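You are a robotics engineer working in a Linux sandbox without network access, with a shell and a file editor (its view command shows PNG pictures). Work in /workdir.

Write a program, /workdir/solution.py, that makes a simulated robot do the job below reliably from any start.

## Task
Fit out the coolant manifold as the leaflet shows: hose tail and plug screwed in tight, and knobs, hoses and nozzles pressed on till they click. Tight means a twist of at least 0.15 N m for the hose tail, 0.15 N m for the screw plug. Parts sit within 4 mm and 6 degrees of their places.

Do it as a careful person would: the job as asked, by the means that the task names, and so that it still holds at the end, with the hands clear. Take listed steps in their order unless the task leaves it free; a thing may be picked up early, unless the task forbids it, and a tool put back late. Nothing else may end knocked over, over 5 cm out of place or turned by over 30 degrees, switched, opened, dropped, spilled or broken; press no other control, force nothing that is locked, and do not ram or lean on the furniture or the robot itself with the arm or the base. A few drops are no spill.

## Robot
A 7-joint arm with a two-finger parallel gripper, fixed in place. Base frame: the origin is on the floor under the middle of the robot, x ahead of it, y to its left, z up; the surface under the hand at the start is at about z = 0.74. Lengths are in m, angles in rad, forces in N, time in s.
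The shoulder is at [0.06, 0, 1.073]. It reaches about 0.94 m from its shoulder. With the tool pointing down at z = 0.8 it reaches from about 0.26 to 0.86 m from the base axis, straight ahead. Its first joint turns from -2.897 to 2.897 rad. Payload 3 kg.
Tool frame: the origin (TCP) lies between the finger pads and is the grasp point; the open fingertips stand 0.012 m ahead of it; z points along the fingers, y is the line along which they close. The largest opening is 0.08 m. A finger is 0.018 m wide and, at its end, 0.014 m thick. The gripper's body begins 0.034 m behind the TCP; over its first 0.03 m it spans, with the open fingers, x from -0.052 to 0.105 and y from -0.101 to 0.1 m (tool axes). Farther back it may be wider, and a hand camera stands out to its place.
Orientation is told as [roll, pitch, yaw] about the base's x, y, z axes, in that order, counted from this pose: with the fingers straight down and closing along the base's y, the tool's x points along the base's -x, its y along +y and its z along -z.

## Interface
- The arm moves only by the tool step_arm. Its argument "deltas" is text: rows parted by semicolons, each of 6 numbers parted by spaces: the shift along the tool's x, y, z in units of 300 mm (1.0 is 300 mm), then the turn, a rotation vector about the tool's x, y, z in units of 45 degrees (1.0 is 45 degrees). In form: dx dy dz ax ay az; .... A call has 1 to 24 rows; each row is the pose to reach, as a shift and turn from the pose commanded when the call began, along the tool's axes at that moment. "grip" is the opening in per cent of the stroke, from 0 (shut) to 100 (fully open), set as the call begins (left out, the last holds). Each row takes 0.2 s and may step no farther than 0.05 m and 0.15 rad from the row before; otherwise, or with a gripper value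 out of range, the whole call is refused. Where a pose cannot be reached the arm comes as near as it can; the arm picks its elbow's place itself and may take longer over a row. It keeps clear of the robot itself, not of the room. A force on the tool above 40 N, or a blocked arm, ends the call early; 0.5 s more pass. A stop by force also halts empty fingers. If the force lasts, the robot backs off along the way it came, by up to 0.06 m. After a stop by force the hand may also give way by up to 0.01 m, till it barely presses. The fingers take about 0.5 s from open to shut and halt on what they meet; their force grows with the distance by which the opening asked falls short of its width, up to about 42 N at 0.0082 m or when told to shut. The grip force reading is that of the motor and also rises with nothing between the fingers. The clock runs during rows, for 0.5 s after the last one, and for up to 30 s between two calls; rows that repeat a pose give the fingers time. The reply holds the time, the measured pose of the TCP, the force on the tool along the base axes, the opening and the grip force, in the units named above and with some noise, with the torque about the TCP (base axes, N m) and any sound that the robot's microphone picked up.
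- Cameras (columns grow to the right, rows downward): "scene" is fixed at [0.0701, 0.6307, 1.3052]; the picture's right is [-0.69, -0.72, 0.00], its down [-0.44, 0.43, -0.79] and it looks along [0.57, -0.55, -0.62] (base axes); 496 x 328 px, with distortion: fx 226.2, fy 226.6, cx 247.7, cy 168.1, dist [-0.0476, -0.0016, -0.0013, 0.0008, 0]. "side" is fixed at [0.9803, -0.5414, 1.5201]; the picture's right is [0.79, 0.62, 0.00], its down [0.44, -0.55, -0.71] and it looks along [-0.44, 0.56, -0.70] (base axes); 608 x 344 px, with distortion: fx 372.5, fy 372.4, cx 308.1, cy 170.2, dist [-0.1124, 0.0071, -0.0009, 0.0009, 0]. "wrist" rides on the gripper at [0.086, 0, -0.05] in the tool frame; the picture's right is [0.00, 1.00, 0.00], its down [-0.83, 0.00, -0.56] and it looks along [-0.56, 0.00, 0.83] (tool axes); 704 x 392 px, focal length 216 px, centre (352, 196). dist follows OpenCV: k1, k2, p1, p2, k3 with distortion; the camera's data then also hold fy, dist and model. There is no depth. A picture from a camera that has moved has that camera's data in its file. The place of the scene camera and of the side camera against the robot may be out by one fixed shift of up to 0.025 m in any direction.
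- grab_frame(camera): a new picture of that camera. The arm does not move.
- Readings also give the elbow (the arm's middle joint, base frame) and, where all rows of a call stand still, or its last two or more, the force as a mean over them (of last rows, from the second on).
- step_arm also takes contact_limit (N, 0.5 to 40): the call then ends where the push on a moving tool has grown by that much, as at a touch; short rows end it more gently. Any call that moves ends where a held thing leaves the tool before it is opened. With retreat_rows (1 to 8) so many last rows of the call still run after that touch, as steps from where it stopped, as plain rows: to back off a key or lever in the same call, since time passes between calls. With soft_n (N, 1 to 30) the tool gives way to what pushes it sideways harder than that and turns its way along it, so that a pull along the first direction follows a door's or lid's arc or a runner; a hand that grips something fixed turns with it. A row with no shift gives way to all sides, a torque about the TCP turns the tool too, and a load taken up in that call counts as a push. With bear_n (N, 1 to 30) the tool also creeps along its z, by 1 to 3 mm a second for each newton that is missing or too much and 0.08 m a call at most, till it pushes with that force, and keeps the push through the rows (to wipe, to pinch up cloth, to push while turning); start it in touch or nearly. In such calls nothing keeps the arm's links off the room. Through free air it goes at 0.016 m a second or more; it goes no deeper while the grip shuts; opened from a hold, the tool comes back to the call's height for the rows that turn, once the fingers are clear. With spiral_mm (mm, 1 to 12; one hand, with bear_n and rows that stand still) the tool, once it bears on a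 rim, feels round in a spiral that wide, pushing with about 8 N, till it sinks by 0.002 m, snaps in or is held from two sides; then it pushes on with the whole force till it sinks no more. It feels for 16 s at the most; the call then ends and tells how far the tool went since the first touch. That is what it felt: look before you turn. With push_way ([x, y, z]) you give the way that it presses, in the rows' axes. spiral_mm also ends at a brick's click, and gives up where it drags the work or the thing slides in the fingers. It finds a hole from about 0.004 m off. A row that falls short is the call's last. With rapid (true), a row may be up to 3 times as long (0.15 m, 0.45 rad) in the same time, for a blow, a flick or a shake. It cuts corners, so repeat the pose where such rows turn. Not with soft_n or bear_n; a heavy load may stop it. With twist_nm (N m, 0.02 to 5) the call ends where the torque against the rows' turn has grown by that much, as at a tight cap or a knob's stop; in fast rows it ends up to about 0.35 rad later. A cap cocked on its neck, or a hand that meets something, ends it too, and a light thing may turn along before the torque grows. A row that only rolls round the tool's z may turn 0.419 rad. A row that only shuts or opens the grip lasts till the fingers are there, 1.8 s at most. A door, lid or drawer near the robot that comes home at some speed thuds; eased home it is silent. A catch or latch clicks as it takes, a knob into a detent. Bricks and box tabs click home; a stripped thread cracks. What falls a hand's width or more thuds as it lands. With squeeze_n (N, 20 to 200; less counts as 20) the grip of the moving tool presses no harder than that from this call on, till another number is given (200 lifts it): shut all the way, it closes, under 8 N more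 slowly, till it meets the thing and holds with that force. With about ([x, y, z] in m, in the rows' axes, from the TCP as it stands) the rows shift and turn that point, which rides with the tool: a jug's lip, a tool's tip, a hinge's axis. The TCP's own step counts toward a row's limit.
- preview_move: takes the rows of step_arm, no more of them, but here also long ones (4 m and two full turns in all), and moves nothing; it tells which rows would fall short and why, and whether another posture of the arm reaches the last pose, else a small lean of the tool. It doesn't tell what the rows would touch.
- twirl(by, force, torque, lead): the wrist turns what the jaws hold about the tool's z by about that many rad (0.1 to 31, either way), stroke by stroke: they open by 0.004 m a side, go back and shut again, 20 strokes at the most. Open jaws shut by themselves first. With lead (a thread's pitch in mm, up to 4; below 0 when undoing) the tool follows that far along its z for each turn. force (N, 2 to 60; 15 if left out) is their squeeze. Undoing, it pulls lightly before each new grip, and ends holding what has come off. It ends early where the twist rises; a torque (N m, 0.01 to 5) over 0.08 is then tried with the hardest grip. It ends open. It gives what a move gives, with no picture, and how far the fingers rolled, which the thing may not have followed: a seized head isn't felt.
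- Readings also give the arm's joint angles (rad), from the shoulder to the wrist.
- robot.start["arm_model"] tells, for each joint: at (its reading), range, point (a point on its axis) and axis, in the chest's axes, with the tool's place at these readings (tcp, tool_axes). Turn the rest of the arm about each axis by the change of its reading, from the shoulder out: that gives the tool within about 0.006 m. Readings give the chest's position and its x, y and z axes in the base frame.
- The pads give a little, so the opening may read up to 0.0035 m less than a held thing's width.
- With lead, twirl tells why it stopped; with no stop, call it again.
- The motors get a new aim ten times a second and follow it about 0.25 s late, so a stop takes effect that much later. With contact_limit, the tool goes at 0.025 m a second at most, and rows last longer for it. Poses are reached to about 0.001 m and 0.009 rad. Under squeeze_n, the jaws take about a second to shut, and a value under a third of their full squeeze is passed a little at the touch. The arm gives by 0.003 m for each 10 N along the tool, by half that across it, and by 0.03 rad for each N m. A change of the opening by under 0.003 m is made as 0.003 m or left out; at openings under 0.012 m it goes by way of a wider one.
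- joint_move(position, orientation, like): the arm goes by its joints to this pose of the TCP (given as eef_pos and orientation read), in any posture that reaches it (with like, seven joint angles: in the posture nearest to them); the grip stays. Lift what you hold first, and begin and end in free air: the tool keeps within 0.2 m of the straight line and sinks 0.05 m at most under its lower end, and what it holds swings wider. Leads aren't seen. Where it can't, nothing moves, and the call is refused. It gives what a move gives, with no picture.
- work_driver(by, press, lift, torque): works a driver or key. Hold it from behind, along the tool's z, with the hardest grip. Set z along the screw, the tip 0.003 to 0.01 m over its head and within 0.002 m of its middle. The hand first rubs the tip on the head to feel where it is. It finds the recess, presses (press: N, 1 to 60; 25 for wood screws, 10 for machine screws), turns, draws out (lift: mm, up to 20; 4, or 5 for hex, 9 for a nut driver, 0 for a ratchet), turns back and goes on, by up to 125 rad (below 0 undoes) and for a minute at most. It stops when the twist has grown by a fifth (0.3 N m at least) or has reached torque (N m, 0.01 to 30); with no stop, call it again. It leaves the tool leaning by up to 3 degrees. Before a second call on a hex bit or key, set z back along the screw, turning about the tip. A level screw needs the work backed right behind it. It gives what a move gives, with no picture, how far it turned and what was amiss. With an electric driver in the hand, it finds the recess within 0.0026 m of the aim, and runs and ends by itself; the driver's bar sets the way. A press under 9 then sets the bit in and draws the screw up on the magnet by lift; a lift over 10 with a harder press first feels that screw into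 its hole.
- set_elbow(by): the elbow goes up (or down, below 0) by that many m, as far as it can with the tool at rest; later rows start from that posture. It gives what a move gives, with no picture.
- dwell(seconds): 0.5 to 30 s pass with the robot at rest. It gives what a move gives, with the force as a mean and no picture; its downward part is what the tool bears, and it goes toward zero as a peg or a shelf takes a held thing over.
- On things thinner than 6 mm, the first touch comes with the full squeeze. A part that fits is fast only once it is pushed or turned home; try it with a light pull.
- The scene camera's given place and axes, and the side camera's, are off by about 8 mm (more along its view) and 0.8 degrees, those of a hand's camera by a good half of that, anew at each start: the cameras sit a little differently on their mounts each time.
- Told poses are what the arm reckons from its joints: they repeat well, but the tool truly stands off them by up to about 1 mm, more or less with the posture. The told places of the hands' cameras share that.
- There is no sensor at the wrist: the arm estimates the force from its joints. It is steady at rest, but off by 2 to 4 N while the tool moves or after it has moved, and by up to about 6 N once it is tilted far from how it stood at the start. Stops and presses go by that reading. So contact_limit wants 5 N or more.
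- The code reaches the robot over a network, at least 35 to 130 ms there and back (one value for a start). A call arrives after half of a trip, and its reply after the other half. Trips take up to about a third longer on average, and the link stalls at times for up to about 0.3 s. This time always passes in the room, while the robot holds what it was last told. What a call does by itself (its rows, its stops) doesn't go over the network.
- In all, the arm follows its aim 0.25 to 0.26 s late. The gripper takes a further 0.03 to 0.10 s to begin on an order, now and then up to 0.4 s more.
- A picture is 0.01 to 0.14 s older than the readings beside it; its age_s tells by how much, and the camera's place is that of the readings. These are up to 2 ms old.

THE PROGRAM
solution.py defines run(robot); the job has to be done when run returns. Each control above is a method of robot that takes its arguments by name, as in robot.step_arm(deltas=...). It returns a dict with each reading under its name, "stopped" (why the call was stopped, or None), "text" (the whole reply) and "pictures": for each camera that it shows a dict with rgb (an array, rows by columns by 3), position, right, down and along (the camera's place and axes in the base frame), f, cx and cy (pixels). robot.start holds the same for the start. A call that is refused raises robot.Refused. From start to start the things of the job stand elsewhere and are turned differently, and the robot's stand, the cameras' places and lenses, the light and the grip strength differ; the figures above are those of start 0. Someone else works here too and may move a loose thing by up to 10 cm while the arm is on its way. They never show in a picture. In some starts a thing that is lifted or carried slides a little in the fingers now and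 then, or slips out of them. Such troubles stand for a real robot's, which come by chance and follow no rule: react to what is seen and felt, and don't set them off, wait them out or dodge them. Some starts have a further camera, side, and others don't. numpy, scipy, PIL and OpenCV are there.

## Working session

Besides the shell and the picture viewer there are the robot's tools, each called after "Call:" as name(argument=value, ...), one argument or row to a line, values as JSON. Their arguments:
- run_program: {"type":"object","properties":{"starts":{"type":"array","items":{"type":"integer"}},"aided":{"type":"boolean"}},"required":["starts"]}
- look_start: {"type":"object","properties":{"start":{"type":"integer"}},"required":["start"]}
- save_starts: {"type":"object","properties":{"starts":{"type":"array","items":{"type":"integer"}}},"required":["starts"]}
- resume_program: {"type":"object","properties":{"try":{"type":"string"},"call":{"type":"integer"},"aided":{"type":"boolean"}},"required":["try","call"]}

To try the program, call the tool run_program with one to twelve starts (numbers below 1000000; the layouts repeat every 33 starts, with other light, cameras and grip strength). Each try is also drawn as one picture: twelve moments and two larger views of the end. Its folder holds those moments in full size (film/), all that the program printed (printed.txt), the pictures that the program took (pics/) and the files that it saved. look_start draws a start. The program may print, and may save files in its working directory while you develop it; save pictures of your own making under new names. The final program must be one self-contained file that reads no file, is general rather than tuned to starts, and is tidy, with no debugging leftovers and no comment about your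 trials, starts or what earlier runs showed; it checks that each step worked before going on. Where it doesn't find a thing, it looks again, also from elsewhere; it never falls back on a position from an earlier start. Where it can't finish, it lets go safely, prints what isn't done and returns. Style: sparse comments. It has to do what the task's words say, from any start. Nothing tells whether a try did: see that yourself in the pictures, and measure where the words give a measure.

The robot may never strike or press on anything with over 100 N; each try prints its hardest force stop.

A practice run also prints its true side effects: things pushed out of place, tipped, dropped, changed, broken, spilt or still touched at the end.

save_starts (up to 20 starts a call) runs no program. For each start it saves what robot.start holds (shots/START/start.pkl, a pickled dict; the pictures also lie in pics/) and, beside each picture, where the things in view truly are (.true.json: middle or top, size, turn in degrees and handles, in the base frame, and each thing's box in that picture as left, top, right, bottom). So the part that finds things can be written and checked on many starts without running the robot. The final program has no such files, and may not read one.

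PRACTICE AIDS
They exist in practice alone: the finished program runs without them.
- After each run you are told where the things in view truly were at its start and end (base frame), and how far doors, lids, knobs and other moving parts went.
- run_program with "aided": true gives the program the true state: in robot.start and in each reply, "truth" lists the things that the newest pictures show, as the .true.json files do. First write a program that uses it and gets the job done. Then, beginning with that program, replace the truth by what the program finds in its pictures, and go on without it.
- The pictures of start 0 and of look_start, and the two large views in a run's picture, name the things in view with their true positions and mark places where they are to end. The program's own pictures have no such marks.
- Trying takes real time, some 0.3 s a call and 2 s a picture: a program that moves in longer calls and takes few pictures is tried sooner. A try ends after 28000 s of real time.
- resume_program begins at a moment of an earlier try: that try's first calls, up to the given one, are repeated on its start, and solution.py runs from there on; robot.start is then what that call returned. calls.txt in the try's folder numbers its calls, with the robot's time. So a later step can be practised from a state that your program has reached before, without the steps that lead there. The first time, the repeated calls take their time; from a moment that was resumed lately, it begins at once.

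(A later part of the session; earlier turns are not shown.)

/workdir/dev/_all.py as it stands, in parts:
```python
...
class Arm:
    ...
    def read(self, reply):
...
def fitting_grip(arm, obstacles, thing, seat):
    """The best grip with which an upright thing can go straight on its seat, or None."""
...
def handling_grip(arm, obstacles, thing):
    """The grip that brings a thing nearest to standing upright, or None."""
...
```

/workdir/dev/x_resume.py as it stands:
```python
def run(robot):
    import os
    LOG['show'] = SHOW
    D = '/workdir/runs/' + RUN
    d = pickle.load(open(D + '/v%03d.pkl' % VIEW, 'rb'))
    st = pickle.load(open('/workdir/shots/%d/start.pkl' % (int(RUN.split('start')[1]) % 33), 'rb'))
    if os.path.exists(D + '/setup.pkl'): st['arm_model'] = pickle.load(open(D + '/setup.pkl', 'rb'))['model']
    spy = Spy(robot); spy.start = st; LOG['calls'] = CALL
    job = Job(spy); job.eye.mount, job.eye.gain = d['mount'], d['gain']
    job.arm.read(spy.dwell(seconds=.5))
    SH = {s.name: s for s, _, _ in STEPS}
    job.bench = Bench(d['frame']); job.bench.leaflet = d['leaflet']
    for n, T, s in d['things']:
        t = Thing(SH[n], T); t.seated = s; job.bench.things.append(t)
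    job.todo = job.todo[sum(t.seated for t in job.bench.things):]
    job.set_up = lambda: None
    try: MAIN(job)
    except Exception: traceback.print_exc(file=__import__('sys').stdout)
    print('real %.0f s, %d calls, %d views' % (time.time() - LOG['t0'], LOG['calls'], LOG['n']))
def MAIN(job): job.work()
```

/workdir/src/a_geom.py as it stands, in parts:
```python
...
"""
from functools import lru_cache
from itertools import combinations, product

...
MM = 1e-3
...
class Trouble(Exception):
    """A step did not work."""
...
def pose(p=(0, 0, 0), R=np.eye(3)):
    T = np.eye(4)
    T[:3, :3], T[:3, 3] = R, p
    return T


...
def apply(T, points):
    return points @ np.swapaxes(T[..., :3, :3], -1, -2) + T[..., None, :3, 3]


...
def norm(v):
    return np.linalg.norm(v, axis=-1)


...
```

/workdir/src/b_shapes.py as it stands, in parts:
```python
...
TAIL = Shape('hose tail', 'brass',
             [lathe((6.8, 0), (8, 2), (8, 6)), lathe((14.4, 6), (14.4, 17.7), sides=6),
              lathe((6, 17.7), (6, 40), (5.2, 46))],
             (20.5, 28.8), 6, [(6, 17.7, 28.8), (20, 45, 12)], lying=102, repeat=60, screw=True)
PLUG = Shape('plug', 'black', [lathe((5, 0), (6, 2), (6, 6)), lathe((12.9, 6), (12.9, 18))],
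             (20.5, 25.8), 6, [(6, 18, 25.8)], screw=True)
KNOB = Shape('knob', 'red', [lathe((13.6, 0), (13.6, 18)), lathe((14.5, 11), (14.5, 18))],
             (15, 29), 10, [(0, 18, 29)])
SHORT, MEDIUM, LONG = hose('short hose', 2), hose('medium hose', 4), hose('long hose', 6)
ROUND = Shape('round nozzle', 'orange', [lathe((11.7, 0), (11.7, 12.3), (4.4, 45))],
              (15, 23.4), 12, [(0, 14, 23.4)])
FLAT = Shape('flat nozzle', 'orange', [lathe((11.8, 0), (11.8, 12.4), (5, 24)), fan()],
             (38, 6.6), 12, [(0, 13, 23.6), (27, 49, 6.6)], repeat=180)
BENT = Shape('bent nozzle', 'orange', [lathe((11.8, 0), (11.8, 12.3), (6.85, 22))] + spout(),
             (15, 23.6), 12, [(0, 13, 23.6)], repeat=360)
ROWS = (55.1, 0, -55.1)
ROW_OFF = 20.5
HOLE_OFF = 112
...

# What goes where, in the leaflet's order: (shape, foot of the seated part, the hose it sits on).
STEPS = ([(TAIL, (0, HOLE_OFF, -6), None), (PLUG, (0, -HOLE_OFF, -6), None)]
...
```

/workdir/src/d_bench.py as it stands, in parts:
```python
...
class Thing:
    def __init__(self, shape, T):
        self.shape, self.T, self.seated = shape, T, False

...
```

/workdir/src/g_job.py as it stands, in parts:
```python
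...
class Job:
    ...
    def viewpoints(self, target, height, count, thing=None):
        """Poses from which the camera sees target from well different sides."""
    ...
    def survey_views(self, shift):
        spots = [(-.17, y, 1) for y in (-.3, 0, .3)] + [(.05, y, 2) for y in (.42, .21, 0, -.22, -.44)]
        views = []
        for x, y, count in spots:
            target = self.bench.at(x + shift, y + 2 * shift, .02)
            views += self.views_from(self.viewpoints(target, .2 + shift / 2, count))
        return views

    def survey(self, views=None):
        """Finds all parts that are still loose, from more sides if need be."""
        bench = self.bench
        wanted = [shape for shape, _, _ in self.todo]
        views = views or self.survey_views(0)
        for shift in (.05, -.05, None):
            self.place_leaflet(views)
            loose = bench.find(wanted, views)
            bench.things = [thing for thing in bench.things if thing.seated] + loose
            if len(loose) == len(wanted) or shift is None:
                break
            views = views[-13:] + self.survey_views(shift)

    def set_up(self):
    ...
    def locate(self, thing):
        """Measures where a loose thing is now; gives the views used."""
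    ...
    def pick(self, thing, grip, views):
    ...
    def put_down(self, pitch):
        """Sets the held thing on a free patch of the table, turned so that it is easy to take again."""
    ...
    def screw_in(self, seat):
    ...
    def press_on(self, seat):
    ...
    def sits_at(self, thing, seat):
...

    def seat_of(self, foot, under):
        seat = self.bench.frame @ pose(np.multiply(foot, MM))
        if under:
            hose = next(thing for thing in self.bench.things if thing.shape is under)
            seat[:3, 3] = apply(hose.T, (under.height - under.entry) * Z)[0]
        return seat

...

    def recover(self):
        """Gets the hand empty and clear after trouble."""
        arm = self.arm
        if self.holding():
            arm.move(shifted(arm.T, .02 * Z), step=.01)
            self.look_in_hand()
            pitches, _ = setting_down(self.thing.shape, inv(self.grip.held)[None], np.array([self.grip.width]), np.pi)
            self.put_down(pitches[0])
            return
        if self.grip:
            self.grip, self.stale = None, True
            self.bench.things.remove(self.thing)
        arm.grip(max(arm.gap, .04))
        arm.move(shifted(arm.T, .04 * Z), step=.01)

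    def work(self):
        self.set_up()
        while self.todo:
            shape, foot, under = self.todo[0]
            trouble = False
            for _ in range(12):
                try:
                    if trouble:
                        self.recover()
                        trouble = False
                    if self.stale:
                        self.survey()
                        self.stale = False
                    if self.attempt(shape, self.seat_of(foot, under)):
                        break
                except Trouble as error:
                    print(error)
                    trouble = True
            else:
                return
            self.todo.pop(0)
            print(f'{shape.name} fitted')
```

```bash
cd /workdir && python3 - <<'E'
def sub(f,a,b):
    s=open(f).read(); assert s.count(a)==1,(f,a,s.count(a)); open(f,'w').write(s.replace(a,b))
s=open('src/b_shapes.py').read()
a=s.index("# What goes where")
s=s[:a]+'''# The leaflet in its order: picture number, shape, foot of the seated part, the hose it sits on.
Step = namedtuple('Step', 'picture shape foot under')
STEPS = ([Step(2, TAIL, (0, HOLE_OFF, -6), None), Step(3, PLUG, (0, -HOLE_OFF, -6), None)]
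         + [Step(4, KNOB, (-ROW_OFF, y, 8), None) for y in ROWS]
         + [Step(5, shape, (ROW_OFF, y, 8), None) for shape, y in zip((SHORT, MEDIUM, LONG), ROWS)]
         + [Step(picture, shape, (ROW_OFF, y, under.height / MM - 4), under)
            for picture, shape, under, y in zip((6, 7, 8), (ROUND, FLAT, BENT), (SHORT, MEDIUM, LONG), ROWS)])
'''
open('src/b_shapes.py','w').write(s)
sub('src/a_geom.py',"from functools import lru_cache\n","from collections import namedtuple\nfrom functools import lru_cache\n")
sub('src/d_bench.py',"self.shape, self.T, self.seated = shape, T, False","self.shape, self.T, self.seated, self.tries = shape, T, False, 0")
sub('src/g_job.py',"wanted = [shape for shape, _, _ in self.todo]","wanted = [step.shape for step in self.todo]")
sub('src/g_job.py',"self.viewpoints(target, .2 + shift / 2, count)","self.viewpoints(target, .21 + abs(shift) / 2, count)")
s=open('src/g_job.py').read()
a=s.index("    def seat_of("); b=s.index("    def recover(")
s=s[:a]+'''    def seat_of(self, step):
        seat = self.bench.frame @ pose(np.multiply(step.foot, MM))
        if step.under:
            hose = next(thing for thing in self.bench.things if thing.shape is step.under)
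            seat[:3, 3] = apply(hose.T, (step.under.height - step.under.entry) * Z)[0]
        return seat

    def choose(self):
        """The step of the present picture, and the part, that are easiest to do next."""
        options = [(step, thing) for step in self.todo if step.picture == self.todo[0].picture
                   for thing in self.bench.things if thing.shape is step.shape and not thing.seated]
        if not options:
            self.stale = True
            raise Trouble(f'the {self.todo[0].shape.name} was not found')
        merits = []
        for step, thing in options:
            grip = fitting_grip(self.arm, self.bench.obstacles(without=thing), thing, self.seat_of(step))
            merits.append(min(grip.merit if grip else 0, 22) - 5 * thing.tries)
            if merits[-1] == 22:
                break
        return options[int(np.argmax(merits))]

    def attempt(self):
        """One handling of a part: it is fitted, or brought to where it can be taken better."""
        step, thing = self.choose()
        shape, seat = step.shape, self.seat_of(step)
        thing.tries += 1
        views = self.locate(thing)
        obstacles = self.bench.obstacles(without=thing)
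        grip = fitting_grip(self.arm, obstacles, thing, seat) or handling_grip(self.arm, obstacles, thing)
        if grip is None:
            raise Trouble(f'the {shape.name} cannot be gripped where it is')
        self.pick(thing, grip, views)
        if grip.seat is None:
            return self.put_down(grip.pitch)
        fast = self.screw_in(grip.seat) if shape.screw else self.press_on(grip.seat)
        thing.seated = self.sits_at(thing, seat) and fast
        if thing.seated:
            self.todo.remove(step)
            print(f'{shape.name} fitted')

'''+s[b:]
a=s.index("    def work(self):")
s=s[:a]+'''    def work(self):
        self.set_up()
        trouble, idle = False, 0
        while self.todo and idle < 14:
            left = len(self.todo)
            try:
                if trouble:
                    self.recover()
                    trouble = False
                if self.stale:
                    self.survey()
                    self.stale = False
                self.attempt()
            except Trouble as error:
                print(error)
                trouble = True
            idle = idle + 1 if len(self.todo) == left else 0
'''
open('src/g_job.py','w').write(s)
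sub('dev/x_resume.py',"SH = {s.name: s for s, _, _ in STEPS}","SH = {s.shape.name: s.shape for s in STEPS}")
sub('dev/x_resume.py',"    job.todo = job.todo[sum(t.seated for t in job.bench.things):]\n","    job.todo = [s for s in STEPS if not any(t.seated and t.shape is s.shape and norm(t.T[:3, 3] - apply(job.bench.frame, np.array(s.foot) * MM)[0]) < .02 for t in job.bench.things)]\n")
E
sed -i 's/= 30/= 3/' dev/x_full.py
export OMP_NUM_THREADS=1; (python3 dev/kin.py 0 0 1 2 3 4 5 6 7 8 9 > /tmp/k1 2>&1 & python3 dev/kin.py 0 10 11 12 13 16 17 18 19 > /tmp/k2 2>&1; wait); cat /tmp/k1 /tmp/k2 | cut -c1-300; python3 dev/res.py 010_start1 28 3
```

```text
0 left 11 calls 216 short 0 7s T102[100 w12 50/-7>-7] T102[108 w29 74/2>2] T102[108 w29 -106/-2>-2] T102[108 w29 74/2>2] T102[108 w29 74/2>2] T102[108 w29 -106/-2>-2] T102[108 w29 -106/-2>-2] T102[108 w29 74/2>2] T102[108 w29 -106/-2>-2] T102[108 w29 -106/-2>-2] T102[108 w29 -106/-2>-2] T102[108 w29
1 left 0 calls 227 short 0 17s T102[145 w12 -40/-27>65] T0[32 w29 -71/0] pl0[32 w26 0/0] []
2 left 0 calls 229 short 0 14s T102[130 w12 -86/-27>65] T0[32 w29 -44/0] pl0[32 w26 0/0] []
3 left 0 calls 242 short 0 14s T102[107 w29 -14/-8>-7] T102[137 w12 62/47>-48] T0[32 w29 -118/-0] pl0[32 w26 0/0] []
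4 left 0 calls 245 short 0 27s T102[105 w29 -65/-18>-18] T102[137 w12 95/47>-48] T0[32 w29 -85/-0] pl0[32 w26 0/0] []
5 left 0 calls 260 short 0 16s T102[134 w12 111/-32>65] T0[32 w29 -44/0] pl180[76 w26 -135/50>-32] pl90[134 w26 70/44>-35] pl0[32 w26 -98/-0] []
6 left 0 calls 227 short 0 22s T102[147 w12 -31/-27>65] T0[32 w29 -55/0] pl0[32 w26 -45/0] []
7 left 0 calls 256 short 0 19s T102[95 w46 91/10>0] T102[108 w29 -30/-2>-2] T102[140 w12 62/47>-48] T0[32 w29 -113/-0] pl0[32 w26 0/0] []
8 left 0 calls 242 short 0 28s T102[95 w29 -104/13>12] T102[139 w12 79/47>-48] T0[32 w29 -93/-0] pl0[32 w26 60/0] []
9 left 0 calls 258 short 0 38s T102[97 w46 179/5>0] T102[108 w29 168/2>2] T102[138 w12 79/47>-48] T0[32 w29 -91/-0] pl0[32 w26 -30/0] []
10 left 11 calls 213 short 0 6s T102[108 w29 165/-2>-2] T102[108 w29 -106/-2>-2] T102[108 w29 74/2>2] T102[108 w29 -106/-2>-2] T102[108 w29 74/2>2] T102[108 w29 74/2>2] T102[108 w29 -106/-2>-2] T102[108 w29 -106/-2>-2] T102[108 w29 74/2>2] T102[108 w29 -106/-2>-2] T102[108 w29 74/2>2] T102[108 w29 7
11 left 0 calls 257 short 0 17s T102[108 w29 -179/-2>-2] T102[137 w12 79/47>-48] T0[32 w29 -86/-0] pl0[168 w26 -180/5>5] pl0[32 w26 -86/0] []
12 left 11 calls 214 short 0 10s T102[97 w46 1/0>0] T102[108 w29 164/2>2] T102[108 w29 -106/-2>-2] T102[108 w29 74/2>2] T102[108 w29 74/2>2] T102[108 w29 74/2>2] T102[108 w29 74/2>2] T102[108 w29 -106/-2>-2] T102[108 w29 -106/-2>-2] T102[108 w29 -106/-2>-2] T102[108 w29 74/2>2] T102[108 w29 74/2>2] 
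13 left 0 calls 244 short 0 19s T102[100 w29 -95/-8>-7] T102[139 w12 62/47>-48] T0[32 w29 -111/-0] pl0[32 w26 -75/0] []
16 left 0 calls 253 short 0 29s T102[108 w29 -20/-2>-2] T102[137 w12 79/47>-48] T0[32 w29 -86/-0] pl0[32 w26 0/0] []
17 left 11 calls 215 short 0 7s T102[105 w12 125/3>2] T102[108 w29 74/2>2] T102[108 w29 74/2>2] T102[108 w29 74/2>2] T102[108 w29 74/2>2] T102[108 w29 74/2>2] T102[108 w29 74/2>2] T102[108 w29 -106/-2>-2] T102[108 w29 -106/-2>-2] T102[108 w29 74/2>2] T102[108 w29 74/2>2] T102[108 w29 -106/-2>-2] T10
18 left 0 calls 228 short 0 16s T102[141 w12 -81/-27>65] T0[32 w29 -83/0] pl0[32 w26 0/0] []
19 left 0 calls 232 short 0 18s T102[138 w12 -28/-27>65] T0[32 w29 -76/0] pl0[32 w26 0/0] []
1572 lines
call 478
```

```bash
cd /workdir; ls; ls src dev runs; wc -l src/*.py dev/*.py
```

```text
dev
pics
runs
shots
solution.py
src
start0
dev:
_all.py
a.png
b.png
build.py
core.py
crop.py
hook.py
kin.py
leaflets.pkl
lib0.py
m_scene0.png
m_scene1.png
m_wrist0.png
m_wrist1.png
man0.py
man1.py
man_005_start0.pkl
man_005_start5.pkl
mm.py
mont.py
parts1.py
prof.py
res.py
summ.py
t1.py
tails.py
vis0.py
x_cfg.py
x_full.py
x_hand.py
x_resume.py
x_setup.py

runs:
002_start1
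003_start0
004_start0
005_start0
005_start5
006_start0
007_start0
008_start0
008_start13
008_start14
009_start1
010_start1
011_start0

src:
a_geom.py
b_shapes.py
c_sight.py
d_bench.py
e_arm.py
f_plan.py
g_job.py
   135 src/a_geom.py
   122 src/b_shapes.py
   256 src/c_sight.py
   205 src/d_bench.py
   136 src/e_arm.py
   150 src/f_plan.py
   468 src/g_job.py
  1472 dev/_all.py
     4 dev/build.py
    67 dev/core.py
    19 dev/crop.py
    79 dev/hook.py
    69 dev/kin.py
    41 dev/lib0.py
     9 dev/man0.py
    36 dev/man1.py
    12 dev/mm.py
    19 dev/mont.py
    62 dev/parts1.py
    24 dev/prof.py
     6 dev/res.py
    10 dev/summ.py
    10 dev/t1.py
    14 dev/tails.py
   114 dev/vis0.py
     1 dev/x_cfg.py
     5 dev/x_full.py
    33 dev/x_hand.py
    20 dev/x_resume.py
     3 dev/x_setup.py
  3601 total
```

```bash
cd /workdir; cat src/a_geom.py src/b_shapes.py
```

```text
"""Fits out the coolant manifold: hose tail, plug, three knobs, three hoses, three nozzles.

Poses are 4x4 matrices in the base frame, in metres; drawings of things are in millimetres.
The manifold's frame lies on its top, with x toward the balls and y toward the IN hole.
"""
from collections import namedtuple
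from functools import lru_cache
from itertools import combinations, product

import cv2
import numpy as np
from scipy.spatial import ConvexHull, cKDTree
from scipy.spatial.transform import Rotation

MM = 1e-3
DEG = np.pi / 180
X, Y, Z = np.eye(3)
DOWN = np.diag([-1., 1., -1.])


class Trouble(Exception):
    """A step did not work."""


# ---------------------------------------------------------------- geometry

def turn(vector):
    return Rotation.from_rotvec(vector).as_matrix()


def turn_of(R):
    return Rotation.from_matrix(R).as_rotvec()


def pose(p=(0, 0, 0), R=np.eye(3)):
    T = np.eye(4)
    T[:3, :3], T[:3, 3] = R, p
    return T


def inv(T):
    return np.linalg.inv(T)


def apply(T, points):
    return points @ np.swapaxes(T[..., :3, :3], -1, -2) + T[..., None, :3, 3]


def shifted(T, by):
    T = T.copy()
    T[..., :3, 3] += by
    return T


def norm(v):
    return np.linalg.norm(v, axis=-1)


def tilt_of(T):
    return np.arccos(np.clip(T[2, 2], -1, 1))


def heading(v):
    return np.arctan2(v[1], v[0])


def wrap(angle):
    return (angle + np.pi) % (2 * np.pi) - np.pi


def swing(a, b):
    """The shortest turn from unit vector a to b, as a rotation vector."""
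    axis = np.cross(a, b)
    return axis / (norm(axis) + 1e-12) * np.arctan2(norm(axis), a @ b)


def facing(yaw, pitch=0.):
    """Hand orientation; a positive pitch lifts the camera."""
    return turn(Z * yaw) @ turn(Y * pitch) @ DOWN


class Boxes:
    """Oriented boxes, each given as (frame, low corner, high corner)."""

    def __init__(self, items):
        signs = np.array(list(product((-1, 1), repeat=3)))
        self.half = np.array([np.subtract(high, low) for _, low, high in items]) * MM / 2
        frames = np.array([T @ pose(np.add(low, high) * MM / 2) for T, low, high in items])
        self.basis = np.hstack(frames[:, :3, :3])
        self.offset = np.einsum('bi,bij->bj', frames[:, :3, 3], frames[:, :3, :3]).ravel()
        self.corners = apply(frames, signs * self.half[:, None])

    def local(self, points):
        return (points @ self.basis - self.offset).reshape(*points.shape[:-1], len(self.half), 3)

    def distance(self, points):
        d = np.abs(self.local(points)) - self.half
        return norm(np.maximum(d, 0)) + np.minimum(d.max(-1), 0)

    def hide(self, eye, points):
        start = self.local(eye)
        ray = self.local(points) - start + 1e-12
        a, b = (-self.half - start) / ray, (self.half - start) / ray
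        near, far = np.minimum(a, b).max(-1), np.maximum(a, b).min(-1)
        return ((near < far) & (far > 0) & (near < 1 - 4 * MM / norm(points - eye)[:, None])).any(-1)

    def edges(self, step):
        pairs = [(i, i | bit) for i in range(8) for bit in (1, 2, 4) if not i & bit]
        return np.concatenate([np.linspace(c[i], c[j], 2 + int(norm(c[i] - c[j]) / step))
                               for c in self.corners for i, j in pairs])


CAMERA = pose((.086, 0, -.05), turn(-34.2 * DEG * Y) @ turn(90 * DEG * Z))
FINGER_BOXES = 6
FULL_GAP = .08


@lru_cache(None)
def hand_boxes(gap_mm, in_view=False):
    """The hand in the tool frame, fingers first; in_view keeps only what its camera can see."""
    here, g = pose(), gap_mm / 2
    items = []
    for side in (here, pose(R=turn(Z * np.pi))):
        items += [(side, (-9, g, -8), (9, g + 14.5, 12.5)), (side, (-10, g, -20), (10, g + 21, -8)),
                  (side, (-11, g, -36), (11, g + 27, -20))]
    items += [(here, (-22, -92, -100), (22, 92, -34)), (here, (-22, -101, -100), (22, 101, -42))]
    if not in_view:
        items += [(here, (-32, -60, -110), (32, 60, -60)), (here, (-53, -18, -110), (0, 18, -43)),
                  (here, (0, -7, -130), (100, 7, -68)), (CAMERA, (-13, -10, -28), (13, 17, -3)),
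                  (here, (-58, -58, -180), (58, 58, -100)), (here, (-80, -80, -290), (80, 80, -170))]
    return Boxes(items)


def hand(gap, in_view=False):
    return hand_boxes(int(round(gap / MM)), in_view)


# ---------------------------------------------------------------- the things

def lathe(*profile, sides=32, at=(0, 0)):
    """Corners of a convex body from (radius, height) pairs."""
    a = np.arange(sides) * 2 * np.pi / sides
    return MM * np.concatenate([np.c_[at[0] + r * np.cos(a), at[1] + r * np.sin(a), np.full(sides, z)]
                                for r, z in profile])


def ball(centre, top, at=(0, 0), radius=8.4):
    angles = np.linspace(-.6, np.arcsin((top - centre) / radius), 7)
    return lathe(*[(radius * np.cos(a), centre + radius * np.sin(a)) for a in angles], at=at)


def skin_of(pieces):
    """Points a few millimetres apart on convex pieces."""
    points = []
    for corners in pieces:
        faces = corners[ConvexHull(corners).simplices]
        points.append(np.linspace(faces, np.roll(faces, 1, 1), 9)[[0, 4, 2, 6, 1, 3, 5, 7]].reshape(-1, 3))
    points = np.concatenate(points)
    return points[np.unique(np.round(points / (5 * MM)), axis=0, return_index=True)[1]]


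class Shape:
    """A kind of part, drawn upright on its foot as convex pieces.

    hold: height of the TCP and width of the grip when it is fitted; entry: how far it sinks onto
    its seat; zones: (from, to, width) of the stretches that can be gripped; lying: tilt at rest
    on its side; repeat: the turn after which it looks the same, 0 if round.
    """

    def __init__(self, name, colour, pieces, hold, entry, zones, lying=90, repeat=0, screw=False):
        self.name, self.colour, self.pieces, self.screw = name, colour, pieces, screw
        self.hold, self.width = np.multiply(hold, MM)
        self.entry, self.zones = entry * MM, np.multiply(zones, MM)
        self.lying, self.repeat = lying * DEG, repeat * DEG
        corners = np.concatenate(pieces)
        self.hull = corners[ConvexHull(corners).vertices]
        self.height = corners[:, 2].max()
        self.middle = (corners.min(0) + corners.max(0)) / 2
        self.skin = skin_of(pieces)
        self.keyed = repeat >= 180


def hose(name, beads):
    length = 32 + 20 * beads
    bead = ((10.2, -1), (11.7, 2), (11.8, 5), (11.9, 8), (11, 11), (10.3, 15), (8, 19))
    pieces = [lathe((11.6, 0), (11.6, 12.4), (8.9, 18))]
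    pieces += [lathe(*[(r, z + 20 * k) for r, z in bead]) for k in range(1, beads + 1)]
    pieces.append(ball(length - 6.6, length))
    zones = [(20 * k, 20 * k + 11, 23.8) for k in {beads, beads - 1}]
    return Shape(name, 'blue', pieces, (length - 24, 23.8), 12, zones)


def spout():
    a = np.arange(20) * np.pi / 10

    def ring(bend, on, radius=6.85):
        along, out = np.array([0, -np.sin(bend), np.cos(bend)]), np.array([0, np.cos(bend), np.sin(bend)])
        centre = np.array([0, -8.2, 27.8]) + 8.2 * out + on * along
        return MM * (centre + radius * (np.outer(np.cos(a), out) + np.outer(np.sin(a), X)))

    rings = [ring(0, -9)] + [ring(bend, 0) for bend in np.linspace(0, np.pi / 2, 4)]
    tip = np.vstack([rings[-1], ring(np.pi / 2, 8.5), ring(np.pi / 2, 17.9, 4.3)])
    return [np.vstack(pair) for pair in zip(rings, rings[1:])] + [tip]


def fan():
    return MM * np.array([(3.3 * i, width * j, z) for i in (-1, 1) for j in (-1, 1)
                          for width, z in ((7.1, 14), (21.4, 49.5))])


TAIL = Shape('hose tail', 'brass',
             [lathe((6.8, 0), (8, 2), (8, 6)), lathe((14.4, 6), (14.4, 17.7), sides=6),
              lathe((6, 17.7), (6, 40), (5.2, 46))],
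             (20.5, 28.8), 6, [(6, 17.7, 28.8), (20, 45, 12)], lying=102, repeat=60, screw=True)
PLUG = Shape('plug', 'black', [lathe((5, 0), (6, 2), (6, 6)), lathe((12.9, 6), (12.9, 18))],
             (20.5, 25.8), 6, [(6, 18, 25.8)], screw=True)
KNOB = Shape('knob', 'red', [lathe((13.6, 0), (13.6, 18)), lathe((14.5, 11), (14.5, 18))],
             (15, 29), 10, [(0, 18, 29)])
SHORT, MEDIUM, LONG = hose('short hose', 2), hose('medium hose', 4), hose('long hose', 6)
ROUND = Shape('round nozzle', 'orange', [lathe((11.7, 0), (11.7, 12.3), (4.4, 45))],
              (15, 23.4), 12, [(0, 14, 23.4)])
FLAT = Shape('flat nozzle', 'orange', [lathe((11.8, 0), (11.8, 12.4), (5, 24)), fan()],
             (38, 6.6), 12, [(0, 13, 23.6), (27, 49, 6.6)], repeat=180)
BENT = Shape('bent nozzle', 'orange', [lathe((11.8, 0), (11.8, 12.3), (6.85, 22))] + spout(),
             (15, 23.6), 12, [(0, 13, 23.6)], repeat=360)

ROWS = (55.1, 0, -55.1)
ROW_OFF = 20.5
HOLE_OFF = 112
BALLS = [piece for y in ROWS for piece in (lathe((14.3, 0), (14.3, 7.6), sides=6, at=(ROW_OFF, y)),
                                           ball(13.4, 19.9, (ROW_OFF, y)))]
STEMS = [piece for y in ROWS for piece in (lathe((9.8, 0), (9.8, 7.7), sides=6, at=(-ROW_OFF, y)),
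                                           lathe((4, 7.7), (4, 17), (2.8, 18.2), at=(-ROW_OFF, y)))]
HOLES = [lathe((8.1, -.4), at=(0, HOLE_OFF)), lathe((6.5, -.4), at=(0, -HOLE_OFF))]
TOP = [MM * np.array([(i * x, j * y, 0) for i in (-1, 1) for j in (-1, 1) for x, y in ((38, 131), (34, 135.3))])]
FITTINGS = skin_of(BALLS + STEMS)
PEGS = np.concatenate([lathe((r, -2), sides=8, at=(-26.5, side * y)) for side, r in ((1, 7.5), (-1, 3))
                       for y in (235, 300, 365)] + [lathe((7.5, -2), sides=8, at=(47.5, y)) for y in (235, 300, 365)])

TABLE = -32
BLOCKS = [((-38, -135, TABLE), (38, 135, 0)), ((-65, 202, TABLE), (87, 398, -8)),
          ((-65, -398, TABLE), (87, -202, -8))]
TABS = [((-17, -160, TABLE), (17, 160, -20)), ((-3, 180, TABLE), (25, 420, -22)),
        ((-3, -420, TABLE), (25, -180, -22))]
BACK_WALL = .35
LEAN = pose((0, 0, 6 * MM), turn(30 * DEG * Y))
LEAFLET = [(LEAN, (0, -210, -5), (8, 210, 300)), (LEAN, (0, -120, 60), (160, 120, 300)),
           (pose(), (0, -210, 0), (193, 210, 4))]
SHEET = [apply(LEAN, MM * np.array(list(product((0, 3), (-210, 210), (0, 297)))))]

# The leaflet in its order: picture number, shape, foot of the seated part, the hose it sits on.
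Step = namedtuple('Step', 'picture shape foot under')
STEPS = ([Step(2, TAIL, (0, HOLE_OFF, -6), None), Step(3, PLUG, (0, -HOLE_OFF, -6), None)]
         + [Step(4, KNOB, (-ROW_OFF, y, 8), None) for y in ROWS]
         + [Step(5, shape, (ROW_OFF, y, 8), None) for shape, y in zip((SHORT, MEDIUM, LONG), ROWS)]
         + [Step(picture, shape, (ROW_OFF, y, under.height / MM - 4), under)
            for picture, shape, under, y in zip((6, 7, 8), (ROUND, FLAT, BENT), (SHORT, MEDIUM, LONG), ROWS)])
```

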